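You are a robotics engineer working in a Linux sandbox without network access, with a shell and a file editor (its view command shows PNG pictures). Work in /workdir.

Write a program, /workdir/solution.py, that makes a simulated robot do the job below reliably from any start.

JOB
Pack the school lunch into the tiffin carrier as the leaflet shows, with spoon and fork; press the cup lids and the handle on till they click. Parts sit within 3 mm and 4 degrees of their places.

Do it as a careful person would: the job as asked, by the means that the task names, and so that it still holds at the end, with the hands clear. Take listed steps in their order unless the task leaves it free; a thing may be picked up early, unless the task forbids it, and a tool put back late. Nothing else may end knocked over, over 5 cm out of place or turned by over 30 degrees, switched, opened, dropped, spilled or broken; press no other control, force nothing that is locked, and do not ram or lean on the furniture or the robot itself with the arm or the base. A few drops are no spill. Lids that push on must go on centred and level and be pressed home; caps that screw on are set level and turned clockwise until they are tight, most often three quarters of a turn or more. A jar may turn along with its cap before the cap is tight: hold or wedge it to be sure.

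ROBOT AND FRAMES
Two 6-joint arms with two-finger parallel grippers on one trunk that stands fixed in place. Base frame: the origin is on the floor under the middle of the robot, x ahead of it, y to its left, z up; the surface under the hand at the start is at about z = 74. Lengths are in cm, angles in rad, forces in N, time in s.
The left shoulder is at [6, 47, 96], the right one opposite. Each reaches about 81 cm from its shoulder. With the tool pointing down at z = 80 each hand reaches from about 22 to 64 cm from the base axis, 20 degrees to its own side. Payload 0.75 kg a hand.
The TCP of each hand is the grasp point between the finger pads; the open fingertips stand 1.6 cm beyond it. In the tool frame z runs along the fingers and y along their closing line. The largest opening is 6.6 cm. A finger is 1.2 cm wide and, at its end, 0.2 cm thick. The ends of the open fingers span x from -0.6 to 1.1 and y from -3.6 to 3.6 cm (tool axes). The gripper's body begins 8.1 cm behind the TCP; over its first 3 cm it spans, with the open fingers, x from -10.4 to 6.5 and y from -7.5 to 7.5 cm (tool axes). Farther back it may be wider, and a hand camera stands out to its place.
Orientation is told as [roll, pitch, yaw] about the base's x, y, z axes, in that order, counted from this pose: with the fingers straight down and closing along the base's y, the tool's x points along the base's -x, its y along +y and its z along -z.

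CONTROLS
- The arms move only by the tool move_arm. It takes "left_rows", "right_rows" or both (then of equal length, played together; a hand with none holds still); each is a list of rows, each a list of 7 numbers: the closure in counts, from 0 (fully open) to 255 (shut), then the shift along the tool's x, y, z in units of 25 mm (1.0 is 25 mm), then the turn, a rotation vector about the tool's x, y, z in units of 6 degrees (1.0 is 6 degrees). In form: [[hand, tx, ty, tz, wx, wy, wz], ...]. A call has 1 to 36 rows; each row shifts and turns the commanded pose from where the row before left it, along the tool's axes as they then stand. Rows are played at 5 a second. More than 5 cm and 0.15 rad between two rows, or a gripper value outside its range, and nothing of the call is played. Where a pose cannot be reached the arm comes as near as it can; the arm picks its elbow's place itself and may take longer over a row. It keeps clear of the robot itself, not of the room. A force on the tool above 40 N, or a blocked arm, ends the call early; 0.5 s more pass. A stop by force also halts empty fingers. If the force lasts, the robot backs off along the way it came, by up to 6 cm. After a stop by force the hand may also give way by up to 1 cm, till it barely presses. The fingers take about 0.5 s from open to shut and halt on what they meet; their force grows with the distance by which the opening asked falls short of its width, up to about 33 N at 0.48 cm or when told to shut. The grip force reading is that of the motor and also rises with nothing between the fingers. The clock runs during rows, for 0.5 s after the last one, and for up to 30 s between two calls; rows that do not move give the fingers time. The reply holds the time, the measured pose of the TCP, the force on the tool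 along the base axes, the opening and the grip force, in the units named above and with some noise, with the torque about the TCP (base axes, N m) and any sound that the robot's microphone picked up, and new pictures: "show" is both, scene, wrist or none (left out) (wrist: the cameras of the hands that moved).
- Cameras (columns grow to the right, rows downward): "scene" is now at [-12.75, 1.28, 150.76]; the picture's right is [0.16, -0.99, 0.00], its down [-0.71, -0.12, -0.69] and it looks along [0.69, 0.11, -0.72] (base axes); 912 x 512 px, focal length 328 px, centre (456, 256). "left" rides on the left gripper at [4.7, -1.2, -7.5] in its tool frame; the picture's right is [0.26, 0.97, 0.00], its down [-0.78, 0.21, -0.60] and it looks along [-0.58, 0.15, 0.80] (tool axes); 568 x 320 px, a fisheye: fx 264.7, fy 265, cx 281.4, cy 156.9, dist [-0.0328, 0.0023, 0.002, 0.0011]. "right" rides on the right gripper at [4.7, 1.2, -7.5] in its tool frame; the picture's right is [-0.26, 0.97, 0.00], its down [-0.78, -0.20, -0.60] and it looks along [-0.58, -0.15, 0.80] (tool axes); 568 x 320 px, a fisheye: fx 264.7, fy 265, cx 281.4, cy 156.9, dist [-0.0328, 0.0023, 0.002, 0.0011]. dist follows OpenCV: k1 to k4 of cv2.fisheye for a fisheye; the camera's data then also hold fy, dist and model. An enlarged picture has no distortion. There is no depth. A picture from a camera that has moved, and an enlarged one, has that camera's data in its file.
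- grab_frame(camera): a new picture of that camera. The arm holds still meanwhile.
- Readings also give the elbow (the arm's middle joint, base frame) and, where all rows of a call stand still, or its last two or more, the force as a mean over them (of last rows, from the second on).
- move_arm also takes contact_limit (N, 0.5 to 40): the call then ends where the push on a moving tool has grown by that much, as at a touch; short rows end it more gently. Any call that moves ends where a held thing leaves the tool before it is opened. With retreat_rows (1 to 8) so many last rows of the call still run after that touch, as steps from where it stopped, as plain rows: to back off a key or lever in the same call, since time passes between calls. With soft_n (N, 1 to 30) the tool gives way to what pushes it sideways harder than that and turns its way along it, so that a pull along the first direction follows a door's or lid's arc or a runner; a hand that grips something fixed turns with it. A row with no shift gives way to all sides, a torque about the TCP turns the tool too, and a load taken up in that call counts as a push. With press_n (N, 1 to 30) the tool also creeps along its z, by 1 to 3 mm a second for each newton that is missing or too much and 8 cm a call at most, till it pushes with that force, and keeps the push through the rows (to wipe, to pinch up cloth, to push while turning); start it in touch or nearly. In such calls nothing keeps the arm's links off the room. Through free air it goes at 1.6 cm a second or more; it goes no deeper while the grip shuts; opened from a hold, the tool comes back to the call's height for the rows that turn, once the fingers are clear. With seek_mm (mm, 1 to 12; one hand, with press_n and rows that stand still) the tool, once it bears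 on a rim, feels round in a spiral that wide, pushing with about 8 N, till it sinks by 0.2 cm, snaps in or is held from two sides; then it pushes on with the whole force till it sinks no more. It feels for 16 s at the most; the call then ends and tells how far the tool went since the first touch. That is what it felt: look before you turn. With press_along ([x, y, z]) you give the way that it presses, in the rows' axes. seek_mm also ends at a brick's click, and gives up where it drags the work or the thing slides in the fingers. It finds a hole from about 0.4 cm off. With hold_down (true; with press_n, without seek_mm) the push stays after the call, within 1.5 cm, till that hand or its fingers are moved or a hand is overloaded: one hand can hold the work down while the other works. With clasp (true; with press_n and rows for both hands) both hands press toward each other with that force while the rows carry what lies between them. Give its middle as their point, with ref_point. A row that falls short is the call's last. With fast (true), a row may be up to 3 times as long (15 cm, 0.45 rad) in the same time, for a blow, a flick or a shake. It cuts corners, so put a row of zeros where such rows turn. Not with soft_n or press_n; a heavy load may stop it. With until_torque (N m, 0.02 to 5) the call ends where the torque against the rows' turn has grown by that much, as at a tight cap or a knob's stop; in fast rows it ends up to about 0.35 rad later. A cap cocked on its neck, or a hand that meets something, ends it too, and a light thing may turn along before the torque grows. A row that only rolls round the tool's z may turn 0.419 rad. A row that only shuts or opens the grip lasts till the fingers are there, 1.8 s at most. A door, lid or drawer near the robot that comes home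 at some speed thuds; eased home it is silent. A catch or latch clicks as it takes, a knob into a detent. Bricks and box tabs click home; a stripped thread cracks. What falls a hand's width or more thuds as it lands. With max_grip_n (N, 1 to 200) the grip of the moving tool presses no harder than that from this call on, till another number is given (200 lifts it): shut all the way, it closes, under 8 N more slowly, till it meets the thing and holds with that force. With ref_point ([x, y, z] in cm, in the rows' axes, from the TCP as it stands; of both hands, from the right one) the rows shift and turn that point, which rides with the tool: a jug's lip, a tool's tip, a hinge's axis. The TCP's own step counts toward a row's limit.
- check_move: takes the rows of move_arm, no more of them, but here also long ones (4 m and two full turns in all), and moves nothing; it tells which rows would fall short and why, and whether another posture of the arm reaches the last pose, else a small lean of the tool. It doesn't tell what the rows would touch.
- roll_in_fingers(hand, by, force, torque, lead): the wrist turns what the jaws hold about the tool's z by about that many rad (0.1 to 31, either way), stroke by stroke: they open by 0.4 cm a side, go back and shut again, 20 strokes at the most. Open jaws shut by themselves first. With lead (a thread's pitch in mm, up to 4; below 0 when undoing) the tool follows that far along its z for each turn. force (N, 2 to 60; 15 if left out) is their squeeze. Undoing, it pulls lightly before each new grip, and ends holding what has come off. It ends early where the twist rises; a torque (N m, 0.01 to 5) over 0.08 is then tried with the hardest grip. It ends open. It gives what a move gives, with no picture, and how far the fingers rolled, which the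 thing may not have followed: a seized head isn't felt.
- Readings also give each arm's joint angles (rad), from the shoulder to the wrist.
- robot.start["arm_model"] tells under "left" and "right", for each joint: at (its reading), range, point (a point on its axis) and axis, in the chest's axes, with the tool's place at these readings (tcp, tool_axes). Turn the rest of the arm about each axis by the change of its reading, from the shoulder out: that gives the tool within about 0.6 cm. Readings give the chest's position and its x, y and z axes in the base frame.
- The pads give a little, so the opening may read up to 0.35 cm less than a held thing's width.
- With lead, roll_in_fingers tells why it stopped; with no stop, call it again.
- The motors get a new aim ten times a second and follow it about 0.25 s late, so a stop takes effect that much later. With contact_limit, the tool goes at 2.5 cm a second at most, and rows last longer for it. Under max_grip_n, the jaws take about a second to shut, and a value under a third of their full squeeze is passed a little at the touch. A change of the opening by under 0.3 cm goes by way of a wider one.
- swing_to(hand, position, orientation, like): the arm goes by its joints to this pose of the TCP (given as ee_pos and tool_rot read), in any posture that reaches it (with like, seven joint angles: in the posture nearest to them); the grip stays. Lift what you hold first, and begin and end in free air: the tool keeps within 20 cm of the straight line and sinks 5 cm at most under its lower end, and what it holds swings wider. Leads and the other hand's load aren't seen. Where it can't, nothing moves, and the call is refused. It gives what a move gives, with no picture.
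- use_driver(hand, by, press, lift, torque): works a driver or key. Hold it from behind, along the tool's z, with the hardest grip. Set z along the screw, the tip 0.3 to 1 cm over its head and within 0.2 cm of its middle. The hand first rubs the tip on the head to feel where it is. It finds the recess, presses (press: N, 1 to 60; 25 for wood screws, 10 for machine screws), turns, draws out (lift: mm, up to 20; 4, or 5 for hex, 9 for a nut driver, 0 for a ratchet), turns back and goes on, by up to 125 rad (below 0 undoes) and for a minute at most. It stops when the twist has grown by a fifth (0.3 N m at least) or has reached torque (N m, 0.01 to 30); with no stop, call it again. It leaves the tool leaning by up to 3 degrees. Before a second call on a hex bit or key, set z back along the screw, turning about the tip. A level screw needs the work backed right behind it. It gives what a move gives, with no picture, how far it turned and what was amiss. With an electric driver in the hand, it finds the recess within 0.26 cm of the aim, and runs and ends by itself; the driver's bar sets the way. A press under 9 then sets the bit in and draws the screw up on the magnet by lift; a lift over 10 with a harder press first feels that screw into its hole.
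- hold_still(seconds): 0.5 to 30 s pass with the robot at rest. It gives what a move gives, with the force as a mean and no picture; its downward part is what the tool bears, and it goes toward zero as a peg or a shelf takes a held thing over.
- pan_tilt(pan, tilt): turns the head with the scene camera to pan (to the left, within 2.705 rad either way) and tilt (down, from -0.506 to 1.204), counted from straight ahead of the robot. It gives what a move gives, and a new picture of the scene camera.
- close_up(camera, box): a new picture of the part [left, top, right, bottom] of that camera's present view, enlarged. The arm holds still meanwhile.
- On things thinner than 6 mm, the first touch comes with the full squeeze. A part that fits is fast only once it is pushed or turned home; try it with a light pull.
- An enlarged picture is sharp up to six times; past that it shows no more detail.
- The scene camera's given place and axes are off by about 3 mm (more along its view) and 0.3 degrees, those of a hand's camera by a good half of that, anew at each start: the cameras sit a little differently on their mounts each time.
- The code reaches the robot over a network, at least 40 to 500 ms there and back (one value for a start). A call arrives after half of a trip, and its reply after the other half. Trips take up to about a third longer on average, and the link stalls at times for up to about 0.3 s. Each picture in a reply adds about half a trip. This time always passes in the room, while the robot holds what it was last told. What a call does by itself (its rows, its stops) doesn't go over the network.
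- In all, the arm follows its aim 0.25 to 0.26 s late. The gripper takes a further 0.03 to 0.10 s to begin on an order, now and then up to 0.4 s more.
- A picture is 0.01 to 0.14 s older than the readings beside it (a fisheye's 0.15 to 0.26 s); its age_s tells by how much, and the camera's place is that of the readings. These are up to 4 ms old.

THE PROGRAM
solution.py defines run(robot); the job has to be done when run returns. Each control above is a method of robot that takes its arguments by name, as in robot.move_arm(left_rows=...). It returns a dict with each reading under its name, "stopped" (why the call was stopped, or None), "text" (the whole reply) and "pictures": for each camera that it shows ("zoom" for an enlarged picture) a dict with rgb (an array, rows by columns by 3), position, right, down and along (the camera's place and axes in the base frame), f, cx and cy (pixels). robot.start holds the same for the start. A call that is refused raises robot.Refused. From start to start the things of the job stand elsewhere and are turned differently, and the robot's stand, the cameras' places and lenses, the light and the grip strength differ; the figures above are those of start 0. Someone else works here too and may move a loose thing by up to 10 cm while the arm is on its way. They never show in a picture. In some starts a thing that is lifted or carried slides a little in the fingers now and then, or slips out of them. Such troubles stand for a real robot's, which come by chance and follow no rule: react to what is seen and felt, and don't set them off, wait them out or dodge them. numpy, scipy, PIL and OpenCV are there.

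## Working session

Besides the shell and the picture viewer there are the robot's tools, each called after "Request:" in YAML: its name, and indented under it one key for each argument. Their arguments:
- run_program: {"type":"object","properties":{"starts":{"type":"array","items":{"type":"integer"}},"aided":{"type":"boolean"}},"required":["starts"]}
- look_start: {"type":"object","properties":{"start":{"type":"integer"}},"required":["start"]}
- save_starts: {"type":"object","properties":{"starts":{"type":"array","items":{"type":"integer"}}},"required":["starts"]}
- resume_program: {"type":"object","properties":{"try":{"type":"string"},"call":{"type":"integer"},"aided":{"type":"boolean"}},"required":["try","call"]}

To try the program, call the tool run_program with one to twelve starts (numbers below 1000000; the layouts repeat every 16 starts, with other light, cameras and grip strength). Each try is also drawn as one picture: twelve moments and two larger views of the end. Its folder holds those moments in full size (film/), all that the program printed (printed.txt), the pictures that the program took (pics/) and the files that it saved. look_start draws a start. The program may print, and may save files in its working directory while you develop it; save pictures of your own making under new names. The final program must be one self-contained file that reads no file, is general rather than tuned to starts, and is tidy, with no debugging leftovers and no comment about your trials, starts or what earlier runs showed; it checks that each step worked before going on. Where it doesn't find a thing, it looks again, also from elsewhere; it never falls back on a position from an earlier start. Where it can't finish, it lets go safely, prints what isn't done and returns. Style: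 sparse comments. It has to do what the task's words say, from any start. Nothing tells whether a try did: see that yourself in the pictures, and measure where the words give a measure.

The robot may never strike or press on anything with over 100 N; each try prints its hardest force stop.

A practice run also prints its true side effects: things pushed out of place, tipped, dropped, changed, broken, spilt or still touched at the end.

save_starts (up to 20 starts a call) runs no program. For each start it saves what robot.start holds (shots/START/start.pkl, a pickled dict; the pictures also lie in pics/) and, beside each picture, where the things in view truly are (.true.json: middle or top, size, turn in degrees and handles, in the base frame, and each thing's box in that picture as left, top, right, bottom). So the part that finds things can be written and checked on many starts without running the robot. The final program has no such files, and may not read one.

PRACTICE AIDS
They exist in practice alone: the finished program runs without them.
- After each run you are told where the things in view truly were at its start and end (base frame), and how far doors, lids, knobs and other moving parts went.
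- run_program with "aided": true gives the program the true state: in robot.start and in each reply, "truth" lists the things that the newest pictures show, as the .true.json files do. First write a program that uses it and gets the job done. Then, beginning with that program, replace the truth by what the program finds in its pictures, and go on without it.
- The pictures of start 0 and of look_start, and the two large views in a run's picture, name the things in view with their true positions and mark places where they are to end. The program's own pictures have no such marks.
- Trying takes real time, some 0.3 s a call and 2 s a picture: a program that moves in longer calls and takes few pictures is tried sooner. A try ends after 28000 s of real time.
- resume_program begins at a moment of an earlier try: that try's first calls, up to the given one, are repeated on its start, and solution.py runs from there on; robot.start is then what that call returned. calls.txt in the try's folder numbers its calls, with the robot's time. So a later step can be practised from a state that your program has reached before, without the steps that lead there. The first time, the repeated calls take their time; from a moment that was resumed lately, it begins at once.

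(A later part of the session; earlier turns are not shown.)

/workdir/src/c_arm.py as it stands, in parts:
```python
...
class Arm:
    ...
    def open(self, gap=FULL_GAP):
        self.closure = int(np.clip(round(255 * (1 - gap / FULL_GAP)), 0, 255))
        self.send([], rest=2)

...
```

```bash
cd /workdir; cat src/h_job.py; cat dev/harness.py build.py; cat dev/t21.py dev/lib.py
```

```text
# ---------------------------------------------------------------- the job

PARKED = {"left": (25, 58, 112), "right": (30, -35, 105)}
# Poses from which a hand camera sees the table: place, yaw, and lean about the tool's y and x.
LOOKOUTS = {"left": [(32, 46, 100, -0.2, 0.3, 0.0), (48, 40, 102, 0.9, 0.2, -0.2), (48, 44, 103, -1.4, -0.1, 0.3),
                     (34, 28, 100, 0.1, -0.1, -0.4), (46, 25, 104, -0.7, 0.25, 0.0), (38, 22, 101, -2.0, 0.3, -0.3),
                     (40, 8, 101, 0.8, 0.0, -0.5), (33, 8, 101, -0.8, 0.1, 0.2)],
            "right": [(30, -12, 101, 0.5, -0.1, 0.0), (38, -2, 102, -0.7, 0.25, 0.4), (42, -10, 102, 0.6, 0.1, 0.0),
                      (44, -8, 102, 1.9, 0.1, -0.4), (32, 0, 101, 1.0, -0.1, 0.3), (28, -4, 101, -0.1, 0.2, 0.3)]}
# What goes where in the frame, in the leaflet's order: kind, place, and the height to come in from.
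LEAFLET = [("noodle tin", 0, 0, 0.4, 1.2), ("egg", 0, 2.5, 3.2, 3.3), ("egg", 0, -2.5, 3.2, 3.3), ("plain tin", 0, 0, 5.4, 1.2),
           ("sauce cup", 2.73, 0, 6.2, 5.5), ("stew cup", -2.73, 0, 6.2, 5.5), ("cup lid", 2.73, 0, 8.7, 3.0),
           ("cup lid", -2.73, 0, 8.7, 3.0), ("divided tin", 0, 0, 10.4, 1.2), ("fritter", 2.18, 2.18, 11.2, 5.5),
           ("fritter", -2.18, 2.18, 11.2, 5.5), ("fritter", 2.18, -2.18, 11.2, 5.5), ("fritter", -2.18, -2.18, 11.2, 5.5),
           ("lid", 0, 0, 15.4, 1.2), ("handle", 0, 0, 18.2, 2.3), ("spoon", -POCKET, 0, 8.5, 5.8), ("fork", POCKET, 0, 8.5, 5.8)]
DROPS = {"fritter": (0, 0.3, 0.6, 1.0, 1.4, 1.8), "spoon": (0, 0.6, 1.2, 2.0), "fork": (0, 0.6, 1.2, 2.0)}


class Job:
    def __init__(self, robot):
        self.link = Link(robot)
        self.arms = self.left, self.right = Arm(self.link, "left"), Arm(self.link, "right")
        self.world = World(self.link, self.arms)
        self.done = 0

    def travel(self, arm, T):
        goal = arm.joints(T)
        if goal is None:
            raise Trouble("a pose is out of reach")
        path, rooms = Space(self.world, arm).route(goal, arm.gap)
        arm.follow(path, np.clip(1.5 * rooms, 0.8, 4.0))
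        arm.nudge = np.eye(4)

    def park(self, arm):
        T = flat(*PARKED[arm.side]) @ DOWN
        if np.linalg.norm(arm.pose()[:3, 3] - T[:3, 3]) > 6:
            self.travel(arm, T)

    def begin(self):
        world = self.world
        for arm in self.arms[::-1]:
            arm.swing(arm.joints(flat(*PARKED[arm.side]) @ DOWN))
        world.turn_head()
        overview = world.scene()
        missing = world.survey([overview])
        if missing:
            raise GiveUp(f"I can't find: {', '.join(missing)}")
        world.clutter = clutter(world.whole, world.things)
        views = [overview]
        for arm in self.arms[::-1]:
            own = []
            for x, y, z, yaw, pitch, roll in LOOKOUTS[arm.side]:
                T = flat(x, y, z, yaw) @ turn(1, pitch) @ turn(0, roll) @ DOWN
                if arm.joints(T) is not None:
                    self.travel(arm, T)
                    own.append(world.hand(arm, calibrated=False))
            calibrate_roughly(arm, own, world.things)
            views += own
            if arm is self.right:
                self.park(arm)
        groups = [world.standing(thing, 1.0) for thing in world.things]
        adjust(views, groups, cameras=[world.head, *self.arms], reach=0.8)
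        world.sort_cutlery(views)
        frame = world.one("frame")
        frame.pose = flat(*frame.pose[:3, 3], wrap(yaw_of(frame.pose) + np.pi / 4, np.pi) - np.pi / 4)

    def take(self, arm, thing, hold):
        world = self.world
        self.travel(arm, hold.approach(thing.pose)[0])
        arm.open(hold.wide)
        if world.refresh(arm, [world.hand(arm), world.scene()]):
            raise Trouble("something has been moved")
        arm.move(hold.approach(thing.pose)[1])
        views, group = [world.hand(arm)], world.standing(thing)
        world.fit(arm, views, [group], 0.2)
        _, near, on = hold.approach(thing.pose)
        arm.settle(near, close=0.15, height=0.4, lean=0.03, yaw=0.03)
        arm.move(on, 1.0)
        arm.settle(on, close=0.12, height=0.12, lean=0.025, yaw=0.025)
        arm.shut(hold.grip.force)
        if abs(arm.gap - hold.width) > 0.5:
            raise Trouble(f"the {thing.kind} is not between the fingers")
        arm.load, arm.grip = thing, inv(arm.pose()) @ thing.pose
        arm.grip[1, 3] = inv(hold.tool)[1, 3]
        arm.move(shift(z=CRUISE) @ on)
        self.sight(arm, [], 0.6)

    def sight(self, arm, groups, reach=0.3):
        """Measures how the load sits in the fingers, and where the groups are from it."""
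        world, load = self.world, arm.load
        world.loads()
        held = Loose([load], np.array([0.6, 0.3, 0.6, 0.1, 0.15, 0.1]) * reach, arm.pose())
        views = [world.hand(arm), world.scene(load.pose[:3, 3] + UP * 2, 5)]
        world.fit(arm, views, [held, *groups], reach)

    def bring(self, arm, pose, speed=1.0, **limits):
        T = pose @ inv(arm.grip)
        arm.move(T, speed)
        return arm.settle(T, arm.grip[:3, 3], **limits)

    def put(self, arm, hold, place):
        world, thing = self.world, arm.load
        _, way = place.best(Space(world, arm), hold, same_yaws(thing.kind))
        if way is None:
            raise Trouble("the place is not free")
        self.travel(arm, place.way(*way)[0] @ inv(arm.grip))
        if place.anchor:
            self.sight(arm, [world.carrier()])
            self.bring(arm, place.way(*way)[0], height=0.25)
            if place.side:
                self.bring(arm, place.way(*way)[1], height=0.25)
            elif thing.kind not in ("handle", "spoon", "fork"):
                self.bring(arm, shift(z=0.8) @ place.way(*way)[-1], height=0.25)
            self.sight(arm, [world.carrier(0.1)], 0.15)
            self.bring(arm, shift(z=0.8 if place.rise > 2.5 or place.side else place.rise - 0.4) @ place.way(*way)[-1]
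                       if thing.kind not in ("spoon", "fork") else shift(z=-0.4) @ place.way(*way)[0], height=0.2)
        arm.move(shift(z=-0.25) @ place.way(*way)[-1] @ inv(arm.grip), 0.5, False)
        if thing.kind == "handle":
            self.push(arm)
        world.loads()
        arm.open(arm.gap + hold.grip.loose + 0.2)
        arm.load = None
        thing.pose = place.way(*way)[-1] @ shift(z=-way[2])
        arm.move(arm.pose(arm.goal) @ shift(z=-hold.grip.back), 1.0)
        group = Loose([thing], [0.3, 0.3, 0.2, 0.05, 0.05, 0.1 * bool(thing.shape.turns)])
        world.fit(arm, [world.hand(arm), world.scene(thing.pose[:3, 3] + UP * 2, 5)], [group, world.carrier(0.1)])
        thing.packed = bool(place.anchor)

    def push(self, arm):
        self.link.heard = ""
        for force in (8, 14, 20, 26, 32):
            arm.push = force
            arm.send([arm.command(arm.goal)])
            if "click" in self.link.heard:
                break
        arm.push = 0
        arm.send([arm.command(arm.goal)])

    def press(self, arm, thing):
        space = Space(self.world, arm, [thing])
        tools = [level(thing.pose) @ flat(0, 0, thing.shape.height, np.radians(yaw)) @ DOWN @ shift(-0.27, 0, -TIP) for yaw in AROUND]
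        mark, T = max(((space.ease([(T, 0), (shift(z=3) @ T, 0)]), T) for T in tools), key=lambda item: item[0])
        arm.move(shift(z=3) @ arm.pose(arm.goal))
        arm.shut(200)
        self.travel(arm, shift(z=3) @ T)
        arm.move(shift(z=0.5) @ T)
        arm.settle(shift(z=0.5) @ T, (0.27, 0, TIP), close=0.08)
        arm.move(shift(z=-0.3) @ T, 0.4, False)
        self.push(arm)
        arm.move(shift(z=3) @ T)

    def free_spots(self, thing):
        others = [other for other in self.world.things if other is not thing]
        dots = np.vstack([self.world.clutter] + [other.dots() for other in others])
        spots = np.stack(np.meshgrid(np.arange(30, 62.0), np.arange(-8, 58.0)), -1).reshape(-1, 2)
        room = np.minimum(cKDTree(dots[:, :2]).query(spots)[0], spots[:, 0] - 26) - thing.shape.radius
        for tray in self.world.all("tray"):
            room[tray.shape.hull.distance(apply(inv(tray.pose), np.c_[spots, np.full(len(spots), TABLE + 0.4)])) < 0] = 0
        reach = np.linalg.norm(spots - self.left.shoulder[:2], axis=1)
        marks = np.minimum(room, 4) - 0.25 * np.maximum(reach - 48, 0) - 0.05 * np.linalg.norm(spots - thing.pose[:2, 3], axis=1)
        chosen = []
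        for i in np.argsort(-marks):
            if room[i] > 1 and all(np.linalg.norm(spots[i] - spot) > 4 for spot in chosen):
                chosen.append(spots[i])
        return chosen[:14]

    def relay(self, thing, place):
        """Sets a thing down where the left hand can take it to its place."""
        world, best = self.world, (NO,)
        yaws = np.arange(0, 2 * np.pi / thing.shape.turns, np.pi / 4) if thing.shape.turns else [0]
        takers = [arm for arm in self.arms if choose_hold(world, arm, thing, None)[1]]
        for tried, spot in enumerate(self.free_spots(thing)):
            for yaw in yaws:
                stop = Place(None, flat(*spot, yaw=yaw))
                onward = choose_hold(world, self.left, thing, place, stop.pose)[0]
                for arm in takers if onward > best[0] else []:
                    mark, hold = choose_hold(world, arm, thing, stop)
                    best = max(best, (mark + onward, arm, hold, stop), key=lambda item: item[0])
            if tried >= 2 and best[0] > NO:
                break
        if best[0] == NO:
            raise GiveUp(f"the {thing.kind} is out of reach")
        _, arm, hold, stop = best
        if arm is self.right:
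            self.park(self.left)
        self.take(arm, thing, hold)
        self.put(arm, hold, stop)
        self.park(self.right)

    def pack(self, kind, u, v, z, rise):
        world = self.world
        for attempt in range(4):
            place = Place(world.one("frame"), shift(u, v, z), rise, 5.0 * (SHAPES[kind].radius == 5.85), DROPS.get(kind, (0, 0.3)))
            choices = [(*choose_hold(world, self.left, thing, place), thing) for thing in world.all(kind) if not thing.packed]
            mark, hold, thing = max(choices, key=lambda choice: choice[0])
            if hold is None:
                self.relay(thing, place)
                continue
            self.take(self.left, thing, hold)
            self.put(self.left, hold, place)
            if kind == "cup lid":
                self.press(self.left, thing)
            return


def run(robot):
    job = Job(robot)
    job.begin()
    for step in LEAFLET:
        job.pack(*step)


# ================================================================ development harness
import json, os, pickle, time, traceback, sys
from PIL import Image
np.set_printoptions(linewidth=200, suppress=True, precision=2)
CFG = json.load(open('/workdir/dev/cfg.json'))
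class D: n=0; t=0; pic=0; job=None; log=[]; truth={}; f=None; base=0
def say(*a):
    D.f.write('%4d %6.1f ' % (D.n, D.t) + ' '.join(str(x) for x in a) + '\n'); D.f.flush()
class Rec:
    def __init__(s, robot): s.r=robot; s.start=robot.start; s.Refused=robot.Refused
    def __getattr__(s, name):
        def f(**k):
            r=getattr(s.r,name)(**k); D.n+=1; D.t=r.get('t',D.t)
            D.log.append((D.n,name,k,{a:b for a,b in r.items() if a not in('pictures','truth')}))
            if r.get('truth'): D.truth=r['truth']
            odd=[l for l in r['text'].splitlines() if not l.startswith(('t:','left_','right_','chest','head pan','left joints','right joints')) and 'times; it has' not in l and l.strip()]
            if r.get('stopped') or odd: say('REPLY',name,r.get('stopped'),' / '.join(odd)[:400])
            return r
        return f
def fmt(T): x=untwist(T); return '[%.2f %.2f %.2f | %.1f %.1f %.1f]'%(*x[:3],*np.degrees(x[3:]))
def overlay(view,things,others,margin=45):
    im=np.clip(cv2.cvtColor(view.hsv,cv2.COLOR_HSV2RGB)*255,0,255).astype(np.uint8); allp=[]
    for t in things:
        m=view.outline(t,others)
        if len(m)==0: continue
        P,u,n=view.normals(t.pose,m); o,s=view.peaks(u,n,m[:,9:],3); ok=((s>.2)&(abs(o)<np.maximum(1.1,.06*view.f/view.depth(P))[:,None])).any(1); allp.append(u)
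        for p,g in zip(u,ok): im[int(p[1]+.5),int(p[0]+.5):int(p[0]+.5)+2]=(0,255,0) if g else (255,0,255)
    if allp and view.size[0]>600:
        u=np.vstack(allp); a=max(int(u[:,0].min())-margin,0); im=im[:,a:int(u[:,0].max())+margin]
    return np.pad(im,((0,568-im.shape[0]),(0,0),(0,0)))
def wrap_method(cls,name,before=None,after=None):
    old=getattr(cls,name)
    def new(self,*a,**k):
        c=before(self,*a,**k) if before else None
        r=old(self,*a,**k)
        if after: after(self,r,c,*a,**k)
        return r
    setattr(cls,name,new)
def _fit(w,r,c,arm,views,groups,*a,**k):
    D.pic+=1; name='f%04d'%D.n
    Image.fromarray(np.hstack([overlay(v,[t for g in groups for t in g.things],w.things) for v in views])).save(name+'.jpg',quality=88)
    if CFG.get('dump'): pickle.dump((arm.side,c,[(v.state,v.f,v.centre,v.blockers) for v in views],[(t.kind,t.pose,t.packed) for t in w.things]),open(name+'.pkl','wb'))
    G=groups if len(groups)<4 else [g for g in groups if g.count>=25 and (g.support<.5 or np.abs(g.errors[:2]).max()>.25)]
    say('  fit',name,'cam',fmt(twist(views[0].owner.errors)),*['%s %.2f/%d %s'%(g.things[0].kind,g.support,g.count,fmt(twist(g.errors))) for g in G])
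wrap_method(World,'fit',lambda w,*a,**k:[(t.kind,t.pose,t.packed) for t in w.things],_fit)
def _settle(arm,r,n0,T,point=(0,0,0),**k):
    m=arm.miss(T,point); say('  settle',r,D.n-n0,'[%.2f %.2f %.2f | %.1f %.1f %.1f]'%(*m[:3],*np.degrees(m[3:])))
wrap_method(Arm,'settle',lambda *a,**k:D.n,_settle)
def _move(arm,r,c,T,*a,**k):
    m=arm.miss(T); say('  move z%.1f'%(T[2,3]-TABLE),'[%.2f %.2f %.2f | %.1f %.1f %.1f]'%(*m[:3],*np.degrees(m[3:])),'F',arm.reading('force'))
if CFG.get('moves'): wrap_method(Arm,'move',None,_move)
wrap_method(Arm,'shut',None,lambda arm,r,c,*a:say('  shut',arm.gap,arm.reading('finger_force')))
wrap_method(Job,'take',lambda j,arm,t,h:say('TAKE',arm.side,t.kind,t.pose[:3,3],'lean %.0f'%np.degrees(np.pi-lean_of(h.tool))),lambda j,r,c,arm,t,h:say('  grip off',fmt(arm.grip@h.tool),'gap',arm.gap))
def _put(j,r,t,arm,h,p):
    e=inv(p.pose)@t.pose; n=t.shape.turns
    say('PUT',t.kind,e[:3,3],'lean %.1f'%np.degrees(lean_of(e)),'yaw %.1f'%np.degrees(wrap(yaw_of(e),2*np.pi/n)) if n else '')
wrap_method(Job,'put',lambda j,arm,h,p:arm.load,_put)
TN={'tiffin carrier frame':'frame','tiffin carrier lid':'lid','boiled egg half':'egg','sweet rice fritter':'fritter','tiffin spoon':'spoon','tiffin fork':'fork','carrier handle':'handle'}
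def tell_truth(job):
    if not D.truth: return
    job.world.scene(job.world.one('frame').pose[:3,3]+UP*8,2.5); T=D.truth; F=[t for t in T if 'frame' in t['name']]
    if not F: return
    F=F[0]; y0=yaw_of(job.world.one('frame').pose); y=y0+wrap(np.radians(F['yaw'])-y0,np.pi); P=inv(flat(*F['centre'][:2],TABLE,y)); o=['frame %s yaw %.1f tilt %.1f mine %s %.1f'%(F['centre'],F['yaw'],F['tilt'],job.world.one('frame').pose[:2,3],np.degrees(y0))]
    for t in T:
        c=apply(P,t['centre'])
        if t is not F and np.hypot(*c[:2])<9: o.append('%s %s z%s yaw %.1f tilt %.1f'%(TN.get(t['name'],t['name']),c[:2],np.array(t['foot_top_z'])-TABLE,np.degrees(wrap(np.radians(t['yaw'])-y)),t['tilt']))
    say('TRUTH',' | '.join(o))
def checkpoint(job,tag):
    tell_truth(job)
    rob,w=job.link.robot,job.world; job.link.robot=None; now=job.link.now; job.link.now={k:v for k,v in now.items() if k!='pictures'}
    keep=w.whole.hsv,w.whole.lab; w.whole.hsv=w.whole.lab=None; w.whole.maps={}
    class P(pickle.Pickler):
        def persistent_id(s,o):
            if isinstance(o,Shape): return ('shape',[k for k,v in SHAPES.items() if v is o][0])
            if isinstance(o,type) and o.__name__ in globals() and globals()[o.__name__] is o and o.__module__==Job.__module__: return ('cls',o.__name__)
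    P(open('ck_%s.pkl'%tag,'wb'),protocol=1).dump((job,D.n)); job.link.robot=rob; job.link.now=now; w.whole.hsv,w.whole.lab=keep
    say('CHECKPOINT',tag,'call',D.n,'cpu %.0f'%time.process_time())
def restore(path):
    class U(pickle.Unpickler):
        def persistent_load(s,p): return SHAPES[p[1]] if p[0]=='shape' else globals()[p[1]]
    return U(open(path,'rb')).load()
def _begin(j,r,c):
    for a in j.arms: say('calib',a.side,np.degrees(a.errors[:6]),a.errors[6:9],a.errors[12:15])
    say(' '.join('%s(%.1f,%.1f,%.0f)'%(t.kind,*t.pose[:2,3],np.degrees(yaw_of(t.pose))) for t in j.world.things))
wrap_method(Job,'begin',None,_begin)
def run(robot):
    D.f=open('log.txt','w'); rec=Rec(robot)
    try:
        if CFG.get('resume') and 'arm_model' not in robot.start or CFG.get('force_resume'):
            job,D.n=restore(CFG['resume']); job.link.robot=rec; job.link.now=robot.start
        else:
            job=Job(rec); job.begin(); checkpoint(job,'0')
        D.job=job
        for a in job.arms:
            if not hasattr(a,'band'): a.band=DEAD_BAND.copy(); a.bias=np.array([0,-.0025,.001,0,0,0])
        job.world.things=[t for t in job.world.things if t.pose[0,3]<70]
        if CFG.get('script'): exec(open(CFG['script']).read(),{**globals(),'job':job})
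        else:
            while job.done<min(len(LEAFLET),CFG.get('stop',99)):
                job.pack(*LEAFLET[job.done]); job.done+=1; checkpoint(job,str(job.done))
    except BaseException:
        say(traceback.format_exc()[-1500:]); print(traceback.format_exc()[-300:])
    pickle.dump(D.log,open('log.pkl','wb'))
import glob,sys,json
src=''.join(open(f).read() for f in sorted(glob.glob('/workdir/src/*.py')))
if sys.argv[1:2]!=['final']:
    src+=open('/workdir/dev/harness.py').read()
    json.dump(eval('dict(%s)'%','.join(sys.argv[1:])),open('/workdir/dev/cfg.json','w'))
open('/workdir/solution.py','w').write(src); compile(src,'s','exec')
# planner dry run on true layouts
from lib import *
def world_for(s):
    link=Link(FakeRobot(pickle.load(open(f'/workdir/shots/{s}/start.pkl','rb')))); L=Arm(link,'left'); R=Arm(link,'right'); W=World(link,[L,R])
    for a,p in ((L,(25,58,112)),(R,(30,-35,105))):
        q=a.joints(flat(*p)@DOWN); a.goal=q; a.read_joints=(lambda q=q:q)
    W.things=true_things(s); f=W.one('frame'); y=wrap(yaw_of(f.pose)+np.pi/4,np.pi)-np.pi/4; f.pose=flat(*f.pose[:3,3],y)
    W.things+= [Thing('cup lid',flat(33.7,9.7)),Thing('cup lid',flat(31.6,-3.5))] if s==2 else []
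    yy,zz=np.meshgrid(np.arange(0,46,1.5),np.arange(0,28,1.5)); D=np.c_[73.4-yy.ravel()*.14+zz.ravel()*.5,yy.ravel(),74+zz.ravel()]
    xx,zz=np.meshgrid(np.arange(26,80,1.5),np.arange(0,33,1.5)); W.clutter=np.vstack([D,np.c_[xx.ravel(),xx.ravel()*0+66,74+zz.ravel()]])
    return W,L,R
if __name__=='__main__':
  for s in map(int,sys.argv[1:]):
    W,L,R=world_for(s); f=W.one('frame'); A=lambda:f.pose; o=[]; t0=time.time()
    for k,u,v,z,rise in LEAFLET[:int(os.environ.get('N',99))]:
        c=[t for t in W.all(k) if not t.packed]
        if not c: c=[Thing(k,flat(36,12))]; W.things+=c
        t=c[0]; P=Place(f,shift(u,v,z),rise,5.0*(SHAPES[k].radius==5.85),DROPS.get(k,(0,.3)))
        m,h=choose_hold(W,L,t,P); tag=''
        if h is None:
            m,h=choose_hold(W,L,t,P,flat(38,18,t.pose[2,3],yaw_of(t.pose))); tag='R'
        if h is None: o.append(k[:3]+' NONE')
        else:
            b=P.best(Space(W,L,[t]),h,same_yaws(k)); o.append('%s%s %.1f/%.1f l%.0f'%(k[:3],tag,m,b[0],np.degrees(np.pi-lean_of(h.tool)))+(' d%.1f'%b[1][2] if b[1][2] else '')+(' w%.1f'%h.width if k in('egg','spoon','fork') else ''))
        t.pose=P.pose; t.packed=True
    print(s,'%.0fs'%(time.time()-t0),' | '.join(o),flush=True)
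import glob,sys,os,pickle,time,json
sys.path.insert(0,'/workdir/dev')
for _f in sorted(glob.glob('/workdir/src/*.py')): exec(compile(open(_f).read(),_f,'exec'))
from util import loadpic,truth,zooms
from PIL import Image
np.set_printoptions(linewidth=200,suppress=True,precision=2)
def show(view,things,others=(),k=1,crop=None):
    im=np.clip(cv2.cvtColor(view.hsv,cv2.COLOR_HSV2RGB)*255,0,255).astype(np.uint8); im=cv2.resize(im,None,fx=k,fy=k,interpolation=cv2.INTER_CUBIC)
    allp=[]
    for t in things:
        m=view.outline(t,[*things,*others])
        if len(m)==0: continue
        P,u,n=view.normals(t.pose,m); o,s=view.peaks(u,n,m[:,9:],3); ok=((s>.2)&(abs(o)<np.maximum(1.1,.06*view.f/view.depth(P))[:,None])).any(1); allp.append(u)
        for p,g in zip((u+.5)*k-.5,ok): im[int(p[1]+.5):int(p[1]+.5)+1+(k>1.9),int(p[0]+.5):int(p[0]+.5)+1+(k>1.9)]=(0,255,0) if g else (255,0,255)
    if crop and allp:
        u=np.vstack(allp)*k; a=np.maximum(u.min(0)-crop,0).astype(int); b=(u.max(0)+crop).astype(int); im=im[a[1]:b[1],a[0]:b[0]]
    return im
def sheet(ims,path='/workdir/pics/a.png',W=1600):
    rows=[[]]
    for im in ims:
        if sum(i.shape[1]+4 for i in rows[-1])+im.shape[1]>W and rows[-1]: rows.append([])
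        rows[-1].append(im)
    R=[np.hstack([np.pad(i,((0,max(j.shape[0] for j in r)-i.shape[0]),(0,4),(0,0))) for i in r]) for r in rows]
    w=max(i.shape[1] for i in R); Image.fromarray(np.vstack([np.pad(i,((0,4),(0,w-i.shape[1]),(0,0))) for i in R])).save(path)
KIND={'tiffin carrier frame':'frame','tiffin carrier lid':'lid','boiled egg half':'egg','sweet rice fritter':'fritter','tiffin spoon':'spoon','tiffin fork':'fork','carrier handle':'handle'}
def true_things(s):
    out=[]
    for t in truth(s):
        k=KIND.get(t['name'],t['name'])
        if k not in SHAPES: continue
        c=t['centre']; z=t['foot_top_z'][0] if t['tilt']<4 else c[2]-SHAPES[k].height/2
        out.append(Thing(k,flat(c[0],c[1],z,np.radians(t['yaw']))))
    return out
def Head(): return Camera([0.35, 0.35, 0.6, 0.006, 0.006, 0.006])
class FakeRobot:
    class Refused(Exception): pass
    def __init__(s,start): s.start=start
def restore(path):
    class U(pickle.Unpickler):
        def persistent_load(s,p): return SHAPES[p[1]] if p[0]=='shape' else globals()[p[1]]
    return U(open(path,'rb')).load()
class Replay:
    """pictures and readings of a run by call number"""
    def __init__(s,run,ck):
        s.dir=glob.glob('/workdir/runs/%s*'%run)[0] if '/' not in run else run; s.log=pickle.load(open(s.dir+'/log.pkl','rb')); s.job=restore(s.dir+'/ck_%s.pkl'%ck if '/' not in str(ck) else ck)[0]
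        fs=sorted(glob.glob(s.dir+'/pics/*_zoom.png'),key=lambda f:int(os.path.basename(f).split('_')[0])); cs=[e for e in s.log if e[1]=='close_up']
        s.files={e[0]:f for e,f in zip(cs[::-1],fs[::-1])}; s.by={e[0]:e for e in s.log}
    def at(s,n): s.job.link.now=[e[3] for e in s.log if e[0]<=n and 'left_ee_pos' in e[3]][-1]
    def view(s,n):
        s.at(n); p=loadpic(s.files[n]); cam=s.by[n][2]['camera']; w=s.job.world
        if cam=='scene': return w.scene_view(p)
        arm=s.job.left if cam=='left' else s.job.right
        return View(p,Camera([0.1]*3+[0.003]*3,arm.gain),arm.camera(arm.read_joints(),arm.errors),[(arm.solid(pieces=3),inv(arm.eye()))])
def draw_solid(im,view,solid,pose,k=1):
    for planes in solid.planes:
        P=solid.corners[np.abs((planes[:,:3]@solid.corners.T+planes[:,3:]).max(0))<2e-3]
        cv2.polylines(im,[cv2.convexHull(np.int32((view.project(apply(pose,P))+.5)*k))],True,(0,255,255),1)
    return im
```

```bash
cd /workdir; ls runs runs/013_start3 shots
```

```text
Joints stick-slip (~0.7mm scatter); no injected noise. Fine-correct with the wrist joints only.
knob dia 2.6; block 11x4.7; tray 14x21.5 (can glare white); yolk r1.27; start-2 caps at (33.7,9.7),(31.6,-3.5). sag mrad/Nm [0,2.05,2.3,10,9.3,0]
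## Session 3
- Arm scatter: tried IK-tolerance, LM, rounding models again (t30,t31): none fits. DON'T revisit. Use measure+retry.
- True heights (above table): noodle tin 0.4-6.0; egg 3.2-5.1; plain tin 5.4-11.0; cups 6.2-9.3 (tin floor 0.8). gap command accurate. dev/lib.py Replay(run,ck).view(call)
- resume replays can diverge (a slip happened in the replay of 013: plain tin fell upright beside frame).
runs:
002_start2
003_start0
003_start1
003_start3
003_start4
003_start5
003_start6
003_start7
003_start8
004_start2
005_start2
005_start6
006_start2
007_start2
008_start2
009_start2
010_start3
011_start3
012_start3
013_start3
014_start3

runs/013_start3:
calls.txt
ck_2.pkl
ck_3.pkl
ck_4.pkl
ck_5.pkl
f0086.jpg
f0088.jpg
f0094.jpg
f0097.jpg
f0102.jpg
f0113.jpg
f0118.jpg
f0120.jpg
f0127.jpg
f0130.jpg
f0136.jpg
f0142.jpg
f0147.jpg
f0149.jpg
f0157.jpg
f0161.jpg
f0171.jpg
f0178.jpg
f0183.jpg
f0185.jpg
f0190.jpg
f0193.jpg
f0197.jpg
f0204.jpg
film
film.png
log.pkl
log.txt
pics
printed.txt
solution.py

shots:
0
1
10
11
12
13
14
15
2
3
4
5
6
7
8
9
```

```bash
cd /workdir; cat runs/013_start3/log.txt | cut -c1-260; python3 - <<'E'
import pickle
L=pickle.load(open('/workdir/runs/013_start3/log.pkl','rb'))
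for e in L:
    if e[1]=='move_arm':
        print(e[3]['text']); print(e[3].keys()); break
E
cat runs/014_start3/log.txt | cut -c1-260 | tail -30
```

```text
  82    0.0 TAKE left egg [30.49 30.11 74.04] lean 6
  86  166.2   fit f0086 cam [0.02 -0.03 0.06 | 0.1 0.1 -0.0]
  87  170.7   move z5.8 [0.02 -0.00 0.04 | -0.2 -0.1 -0.2] F [-5.0, 3.1, 1.7]
  88  170.7   fit f0088 cam [0.00 -0.00 0.00 | -0.0 0.0 0.0] egg 1.00/85 [-0.00 0.01 0.01 | 0.1 0.7 -0.5]
  88  170.7   settle True 0 [0.06 0.02 0.05 | -0.5 0.6 -0.7]
  89  173.1   move z2.6 [0.27 -0.08 0.07 | -0.2 -0.5 -0.1] F [0.0, -0.4, 1.6]
  90  174.2   settle True 1 [0.09 -0.05 -0.04 | -0.0 0.1 -0.2]
  91  176.8   shut 4.98 8.1
  92  179.0   move z9.1 [0.03 -0.05 -0.04 | -0.0 0.3 -0.1] F [-0.3, 0.1, -4.4]
  94  179.0   fit f0094 cam [-0.01 -0.02 -0.00 | 0.0 -0.0 -0.0] egg 0.96/81 [-0.05 0.02 -0.03 | 0.9 -1.7 0.7]
  94  179.0   grip off [0.03 0.05 0.08 | 1.4 -1.0 0.8] gap 4.98
  97  186.7   fit f0097 cam [-0.17 0.23 -0.02 | 0.4 0.1 0.0] egg 0.82/148 [-0.25 -0.06 0.21 | 1.5 0.0 -0.9] frame 0.69/657 [0.07 -0.12 0.00 | 0.0 0.0 -0.4]
  98  188.8   move z9.7 [0.20 -0.06 0.15 | -0.2 -0.6 -0.1] F [2.5, -1.3, -2.7]
  99  189.8   settle True 1 [-0.02 0.01 0.18 | 0.0 0.0 -0.0]
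 100  191.7   move z7.5 [-0.09 0.02 -0.15 | -0.1 -0.0 0.1] F [-1.6, 0.3, 2.6]
 100  191.7   settle True 0 [-0.08 0.02 -0.16 | -0.1 -0.0 0.1]
 102  191.7   fit f0102 cam [-0.02 0.04 0.09 | 0.4 0.1 -0.0] egg 0.92/148 [0.01 -0.02 -0.02 | 0.2 0.2 0.0] frame 0.71/655 [-0.01 0.04 0.00 | 0.0 0.0 0.1]
 103  193.7   move z7.4 [0.12 -0.05 0.40 | -0.1 -0.4 0.2] F [16.8, -7.4, -2.4]
 108  198.9   settle True 5 [-0.01 0.03 -0.15 | 0.1 -0.3 0.1]
 109  200.8   move z6.4 [-0.03 -0.02 -0.07 | -0.1 -0.0 0.0] F [-3.6, 1.5, 2.2]
 111  204.6   move z9.5 [-0.04 -0.03 0.06 | -0.2 -0.1 -0.0] F [1.1, -1.1, -4.2]
 113  204.6   fit f0113 cam [0.03 -0.03 -0.02 | 0.3 -0.1 0.3] egg 0.96/170 [-0.02 0.10 -0.16 | 0.9 -0.2 -1.0] frame 0.69/700 [-0.01 0.05 0.00 | 0.0 0.0 0.5]
 113  204.6 PUT egg [ 0.05 -0.15 -0.16] lean 0.9 yaw -1.5
 114  204.6 TRUTH frame [53.0, 22.4, 83.8] yaw -90.0 tilt 0.0 mine [53.2  22.28] -89.5 | noodle tin [0. 0.] z[0.4 6. ] yaw 75.0 tilt 0.0 | egg [0.  2.5] z[3.2 5.1] yaw -1.0 tilt 0.0
 114  204.6 CHECKPOINT 2 call 114 cpu 7
 114  204.6 TAKE left egg [47.36 34.8  74.07] lean 10
 118  215.0   fit f0118 cam [0.02 0.04 0.07 | 0.1 0.0 -0.1] spoon 0.48/276 [0.01 0.00 0.00 | 0.2 -0.0 0.6]
 119  219.2   move z5.8 [-0.08 0.06 -0.04 | 0.1 0.2 0.4] F [-1.1, 0.7, 2.7]
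 120  219.2   fit f0120 cam [-0.00 -0.00 0.01 | -0.0 0.0 0.0] egg 0.95/85 [0.00 0.04 0.07 | 0.2 0.5 0.1]
 121  220.6   settle True 1 [0.04 0.03 0.07 | -0.6 -0.0 -0.2]
 122  222.6   move z2.8 [0.19 -0.02 0.07 | -0.2 -0.1 -0.1] F [-6.1, 1.7, 1.8]
 123  223.7   settle True 1 [0.01 0.06 0.04 | -0.1 0.3 -0.2]
 124  226.3   shut 4.97 7.6
 125  228.6   move z9.3 [-0.20 0.09 -0.23 | 0.4 0.5 0.2] F [0.4, -0.8, -4.8]
 127  228.6   fit f0127 cam [-0.07 -0.03 0.02 | 0.0 -0.0 -0.0] egg 0.91/119 [-0.01 -0.02 0.07 | 1.5 -0.2 0.2]
 127  228.6   grip off [0.03 0.07 0.01 | 1.7 0.1 0.4] gap 4.97
 130  234.5   fit f0130 cam [-0.04 0.03 -0.02 | 0.1 -0.1 -0.0] egg 0.89/110 [-0.00 -0.05 0.04 | -0.5 -1.6 0.2] frame 0.80/463 [0.07 -0.03 -0.00 | 0.0 0.0 -1.4]
 131  236.5   move z9.5 [-0.07 -0.01 0.09 | -0.2 -0.3 -0.0] F [-8.7, 4.4, 1.2]
 131  236.5   settle True 0 [-0.06 -0.02 0.08 | -0.2 -0.3 -0.0]
 132  238.4   move z7.0 [0.09 0.18 -0.07 | 0.1 -0.2 0.0] F [0.4, -0.1, 3.3]
 134  240.5   settle True 2 [0.06 -0.03 -0.09 | -0.4 -0.0 -0.4]
 136  240.5   fit f0136 cam [-0.06 -0.04 0.10 | -0.0 -0.1 0.1] egg 0.94/110 [-0.02 -0.06 0.03 | -0.0 0.4 0.3] frame 0.74/456 [0.09 0.12 0.00 | 0.0 0.0 1.4]
 137  242.6   move z6.9 [-0.05 -0.03 -0.09 | -0.1 0.3 -0.1] F [-6.6, 4.0, 2.9]
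 137  242.6   settle True 0 [-0.06 -0.04 -0.09 | -0.1 0.3 -0.1]
 138  244.4   move z5.8 [0.05 0.04 -0.09 | 0.2 0.0 -0.4] F [0.6, -1.1, 2.4]
 140  247.7   move z9.0 [0.12 -0.01 0.06 | -0.1 -0.4 0.0] F [0.9, 0.3, -4.1]
 142  247.7   fit f0142 cam [0.04 -0.02 -0.09 | -0.1 -0.1 -0.0] egg 0.97/156 [-0.07 0.20 -0.12 | 0.9 -0.3 0.6] frame 0.79/516 [0.06 0.05 -0.00 | -0.0 0.0 1.1]
 142  247.7 PUT egg [-0.04 -0.25 -0.12] lean 1.0 yaw -0.4
 143  247.7 TRUTH frame [53.2, 22.2, 83.8] yaw -88.0 tilt 0.0 mine [53.43 22.11] -88.3 | noodle tin [0. 0.] z[0.4 6. ] yaw 75.0 tilt 0.0 | egg [-0.01  2.5 ] z[3.2 5.1] yaw -1.0 tilt 0.0 | egg [-0.09 -2.5 ] z[3.2 5.1] yaw -1.0 tilt 0.0
 143  247.7 CHECKPOINT 3 call 143 cpu 12
 143  247.7 TAKE left plain tin [56.09 53.34 73.99] lean 0
 147  260.3   fit f0147 cam [-0.05 -0.06 0.12 | 0.1 -0.1 -0.1]
 148  263.9   move z8.4 [0.08 -0.24 -0.02 | 0.2 -0.0 -0.3] F [-9.8, -0.6, 1.3]
 149  263.9   fit f0149 cam [-0.00 0.01 -0.01 | 0.1 -0.0 -0.0] plain tin 0.88/137 [-0.03 -0.01 -0.00 | 0.0 -0.0 -0.0]
 152  267.3   settle True 3 [-0.14 -0.01 -0.06 | 0.2 0.3 -0.1]
 153  269.4   move z5.2 [0.05 0.00 0.11 | -0.0 -0.1 0.1] F [-0.6, 1.2, 1.6]
 153  269.4   settle True 0 [0.05 0.00 0.11 | -0.0 -0.1 0.1]
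 154  271.0   shut 0.3 32.3
 155  273.3   move z11.7 [-0.16 0.07 0.01 | -0.1 -0.1 -0.1] F [1.1, 0.3, -4.9]
 157  273.3   fit f0157 cam [-0.06 0.09 0.01 | -0.0 -0.1 0.0] plain tin 0.66/231 [-0.13 -0.07 -0.05 | 0.4 -0.5 1.1]
 157  273.3   grip off [-0.04 -0.01 -0.13 | 0.4 -0.5 1.1] gap 0.3
 161  284.5   fit f0161 cam [0.05 0.10 -0.05 | -0.0 0.0 0.0] plain tin 0.75/171 [-0.02 0.03 0.11 | -1.2 0.6 0.2] frame 0.80/185 [0.01 -0.02 0.00 | 0.0 -0.0 -0.0]
 162  286.6   move z11.8 [0.04 0.02 -0.01 | 0.0 -0.2 -0.1] F [-3.8, 1.9, -2.6]
 162  286.6   settle True 0 [0.06 0.01 0.00 | 0.0 -0.2 -0.1]
 163  289.0   move z11.8 [0.06 0.06 -0.08 | -0.0 -0.4 0.0] F [-8.2, 3.7, 0.1]
 169  295.3   settle True 6 [0.04 0.07 -0.07 | -0.1 -0.4 -0.1]
 171  295.3   fit f0171 cam [-0.02 0.10 -0.10 | -0.1 -0.0 -0.0] plain tin 0.81/176 [-0.01 -0.01 -0.03 | -0.4 0.1 0.1] frame 0.70/468 [0.02 0.02 -0.00 | 0.0 0.0 -0.1]
 172  297.5   move z11.5 [-0.06 0.19 -0.11 | -0.0 0.2 -0.1] F [0.8, -1.6, 1.5]
 173  298.6   settle True 1 [0.02 -0.03 -0.09 | -0.5 -0.1 0.0]
 174  300.4   move z10.5 [0.07 0.11 -0.33 | 0.2 0.3 0.1] F [0.7, -0.8, 5.7]
 176  303.7   move z13.7 [0.13 -0.01 -0.12 | 0.1 -0.1 -0.1] F [0.2, -1.7, -4.8]
 178  303.7   fit f0178 cam [-0.03 -0.14 0.17 | -0.0 -0.1 -0.0] plain tin 0.81/253 [0.08 -0.08 0.10 | 1.0 0.8 -0.0] frame 0.74/454 [0.00 -0.04 0.00 | 0.0 0.0 0.0]
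 178  303.7 PUT plain tin [ 0.08 -0.05  0.1 ] lean 1.3 
 179  303.7 TRUTH frame [53.2, 22.2, 83.8] yaw -88.0 tilt 0.0 mine [53.42 22.13] -87.6 | noodle tin [0. 0.] z[0.4 6. ] yaw 75.0 tilt 0.0 | plain tin [0.  0.1] z[ 5.4 11. ] yaw 98.0 tilt 0.0 | egg [-0.01  2.5 ] z[3.2 5.1] yaw -1.0 tilt 0.0 | egg [-0.09 -2.5 ] z
 179  303.7 CHECKPOINT 4 call 179 cpu 21
 179  303.7 TAKE left sauce cup [44.44  5.57 73.99] lean 21
 183  315.2   fit f0183 cam [0.02 0.03 0.13 | 0.1 -0.0 0.2] frame 0.82/208 [-0.10 0.32 0.00 | -0.0 0.0 -2.1] spoon 0.48/277 [0.00 -0.00 0.00 | 0.3 0.0 0.7]
 184  318.7   move z6.7 [0.11 0.07 -0.07 | -0.1 -0.1 0.0] F [0.4, -0.8, 3.4]
 185  318.7   fit f0185 cam [0.00 -0.03 0.02 | -0.0 -0.0 -0.0] sauce cup 0.96/90 [-0.03 0.01 0.00 | 0.0 0.0 -0.0]
 185  318.7   settle True 0 [0.08 0.08 -0.03 | -0.0 -0.1 0.0]
 186  321.1   move z3.7 [0.06 -0.07 0.01 | -0.2 0.0 0.2] F [-6.7, 5.5, 2.7]
 186  321.1   settle True 0 [0.06 -0.07 0.01 | -0.2 0.0 0.2]
 187  323.7   shut 4.32 9.9
 188  325.9   move z10.2 [-0.10 -0.13 0.11 | -0.1 0.2 -0.1] F [1.6, -0.7, -5.2]
 190  325.9   fit f0190 cam [-0.02 0.04 0.02 | -0.0 -0.0 0.0] sauce cup 0.78/89 [-0.17 0.00 0.07 | 2.8 2.6 -1.2]
 190  325.9   grip off [0.09 0.02 0.12 | 2.8 3.0 -1.5] gap 4.32
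 193  334.2   fit f0193 cam [0.06 0.02 0.15 | 0.1 0.2 -0.3] sauce cup 0.87/114 [-0.02 0.10 -0.12 | -2.3 -2.2 0.9] frame 0.68/738 [0.12 -0.31 0.00 | 0.0 0.0 0.4]
 194  336.9   move z15.5 [0.04 -0.04 0.12 | -0.1 -0.3 0.0] F [-9.4, 4.8, -1.4]
 194  336.9   settle True 0 [0.06 -0.05 0.12 | -0.1 -0.3 0.0]
 195  339.3   move z10.0 [0.01 0.06 -0.08 | -0.0 0.2 0.0] F [2.6, -0.4, 2.6]
 195  339.3   settle True 0 [0.00 0.06 -0.08 | -0.0 0.2 0.0]
 197  339.3   fit f0197 cam [0.07 -0.01 -0.05 | 0.0 0.1 -0.1] sauce cup 0.96/112 [0.03 0.06 0.06 | -0.4 -0.4 0.2] frame 0.71/613 [0.01 0.02 0.00 | 0.0 0.0 0.2]
 198  341.5   move z10.1 [0.10 -0.05 0.04 | -0.2 -0.2 -0.1] F [-8.9, 4.8, 0.6]
 199  342.6   settle True 1 [-0.03 -0.05 -0.02 | -0.1 0.1 -0.2]
 200  344.4   move z9.0 [-0.25 0.19 -0.95 | 0.6 0.9 -0.6] F [-0.5, 1.4, 11.1]
 202  348.0   move z12.0 [0.08 0.04 -0.16 | 0.1 0.1 0.1] F [9.4, -3.8, -2.6]
 204  348.0   fit f0204 cam [-0.07 -0.06 0.03 | -0.2 -0.0 0.1] sauce cup 0.73/133 [0.25 -0.19 0.27 | 2.6 3.3 0.0] frame 0.76/795 [0.03 -0.18 -0.00 | -0.0 0.0 1.0]
 204  348.0 PUT sauce cup [0.28 0.2  0.27] lean 4.2 
 205  348.0 TRUTH frame [53.2, 22.2, 83.8] yaw -88.0 tilt 0.0 mine [53.27 22.08] -88.2 | noodle tin [0. 0.] z[0.4 6. ] yaw 75.0 tilt 0.0 | plain tin [ 0.1 -0.1] z[ 5.4 11. ] yaw 99.0 tilt 0.0 | egg [-0.02  2.4 ] z[3.2 5.1] yaw -1.0 tilt 0.0 | egg [-0.09 -2.5 ]
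 205  348.0 CHECKPOINT 5 call 205 cpu 32
 205  348.0 Traceback (most recent call last):
  File "solution.py", line 1685, in run
    job.pack(*LEAFLET[job.done]); job.done+=1; checkpoint(job,str(job.done))
    ~~~~~~~~^^^^^^^^^^^^^^^^^^^^
  File "solution.py", line 1570, in pack
    self.relay(thing, place)
    ~~~~~~~~~~^^^^^^^^^^^^^^
  File "solution.py", line 1555, in relay
    raise GiveUp(f"the {thing.kind} is out of reach")
<run_path>.GiveUp: the stew cup is out of reach

t: 164.7
left_ee_pos: [30.52, 29.16, 82.01]
left_tool_rot: [-0.007, 0.078, -1.003]
left_force: [6.0, -3.5, -2.8]
left_mean force: [5.84, -2.6, -3.15]
left_ft_torque: [0.03, 0.09, -0.01]
left_finger_gap: 1.24
left_finger_force: 0.1
left_joint angles: [0.644, 0.199, 0.0, 2.211, -0.03, 0.808, -0.339]
left_elbow: [15.35, 39.99, 124.3]
right_ee_pos: [30.2, -35.55, 105.01]
right_tool_rot: [-0.026, -0.014, 0.044]
right_force: [-1.6, -0.7, 0.0]
right_mean force: [0.25, -0.06, 0.09]
right_ft_torque: [-0.03, -0.04, -0.01]
right_finger_gap: 6.6
right_finger_force: 0.1
right_joint angles: [0.463, -0.302, 0.0, 1.92, -0.03, 1.522, 0.421]
right_elbow: [3.41, -48.38, 126.46]
left joints allow a turn about the tool's z of: [2.618, -3.316]
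chest position: [-0.0, -0.0, 96.0]
chest axes: [[1.0, 0.0, 0.0], [0.0, 1.0, 0.0], [0.0, 0.0, 1.0]]
head pan, tilt: [0.3, 0.798]
dict_keys(['stopped', 'text', 't', 'left_ee_pos', 'left_tool_rot', 'left_force', 'left_mean force', 'left_ft_torque', 'left_finger_gap', 'left_finger_force', 'left_joint angles', 'left_elbow', 'right_ee_pos', 'right_tool_rot', 'right_force', 'right_mean force', 'right_ft_torque', 'right_finger_gap', 'right_finger_force', 'right_joint angles', 'right_elbow', "left joints allow a turn about the tool's z of", 'chest position', 'chest axes', 'head pan, tilt'])
Refused: row 1 steps farther than a row can; nothing moved

During handling of the above exception, another exception occurred:

Traceback (most recent call last):
  File "solution.py", line 1683, in run
    if CFG.get('script'): exec(open(CFG['script']).read(),{**globals(),'job':job})
                          ~~~~^^^^^^^^^^^^^^^^^^^^^^^^^^^^^^^^^^^^^^^^^^^^^^^^^^^^
  File "<string>", line 12, in <module>
  File "solution.py", line 1573, in pack
    self.take(self.left, thing, hold)
    ~~~~~~~~~^^^^^^^^^^^^^^^^^^^^^^^^
  File "solution.py", line 1621, in new
    r=old(self,*a,**k)
  File "solution.py", line 1443, in take
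    self.travel(arm, hold.approach(thing.pose)[0])
    ~~~~~~~~~~~^^^^^^^^^^^^^^^^^^^^^^^^^^^^^^^^^^^
  File "solution.py", line 1405, in travel
    arm.follow(path, np.clip(1.5 * rooms, 0.8, 4.0))
    ~~~~~~~~~~^^^^^^^^^^^^^^^^^^^^^^^^^^^^^^^^^^^^^^
  File "solution.py", line 542, in follow
    self.send([self.command(q) for q in knots], rest=2)
    ~~~~~~~~~^^^^^^^^^^^^^^^^^^^^^^^^^^^^^^^^^^^^^^^^^^
  File "solution.py", line 505, in send
    reply = self.link.call("move_arm", **{f"{self.side}_rows": rows[i:i + 36]}, **options)
  File "solution.py", line 368, in call
    raise Trouble(f"{name} was refused: {why}")
<run_path>.Trouble: move_arm was refused: row 1 steps farther than a row can; nothing moved
```

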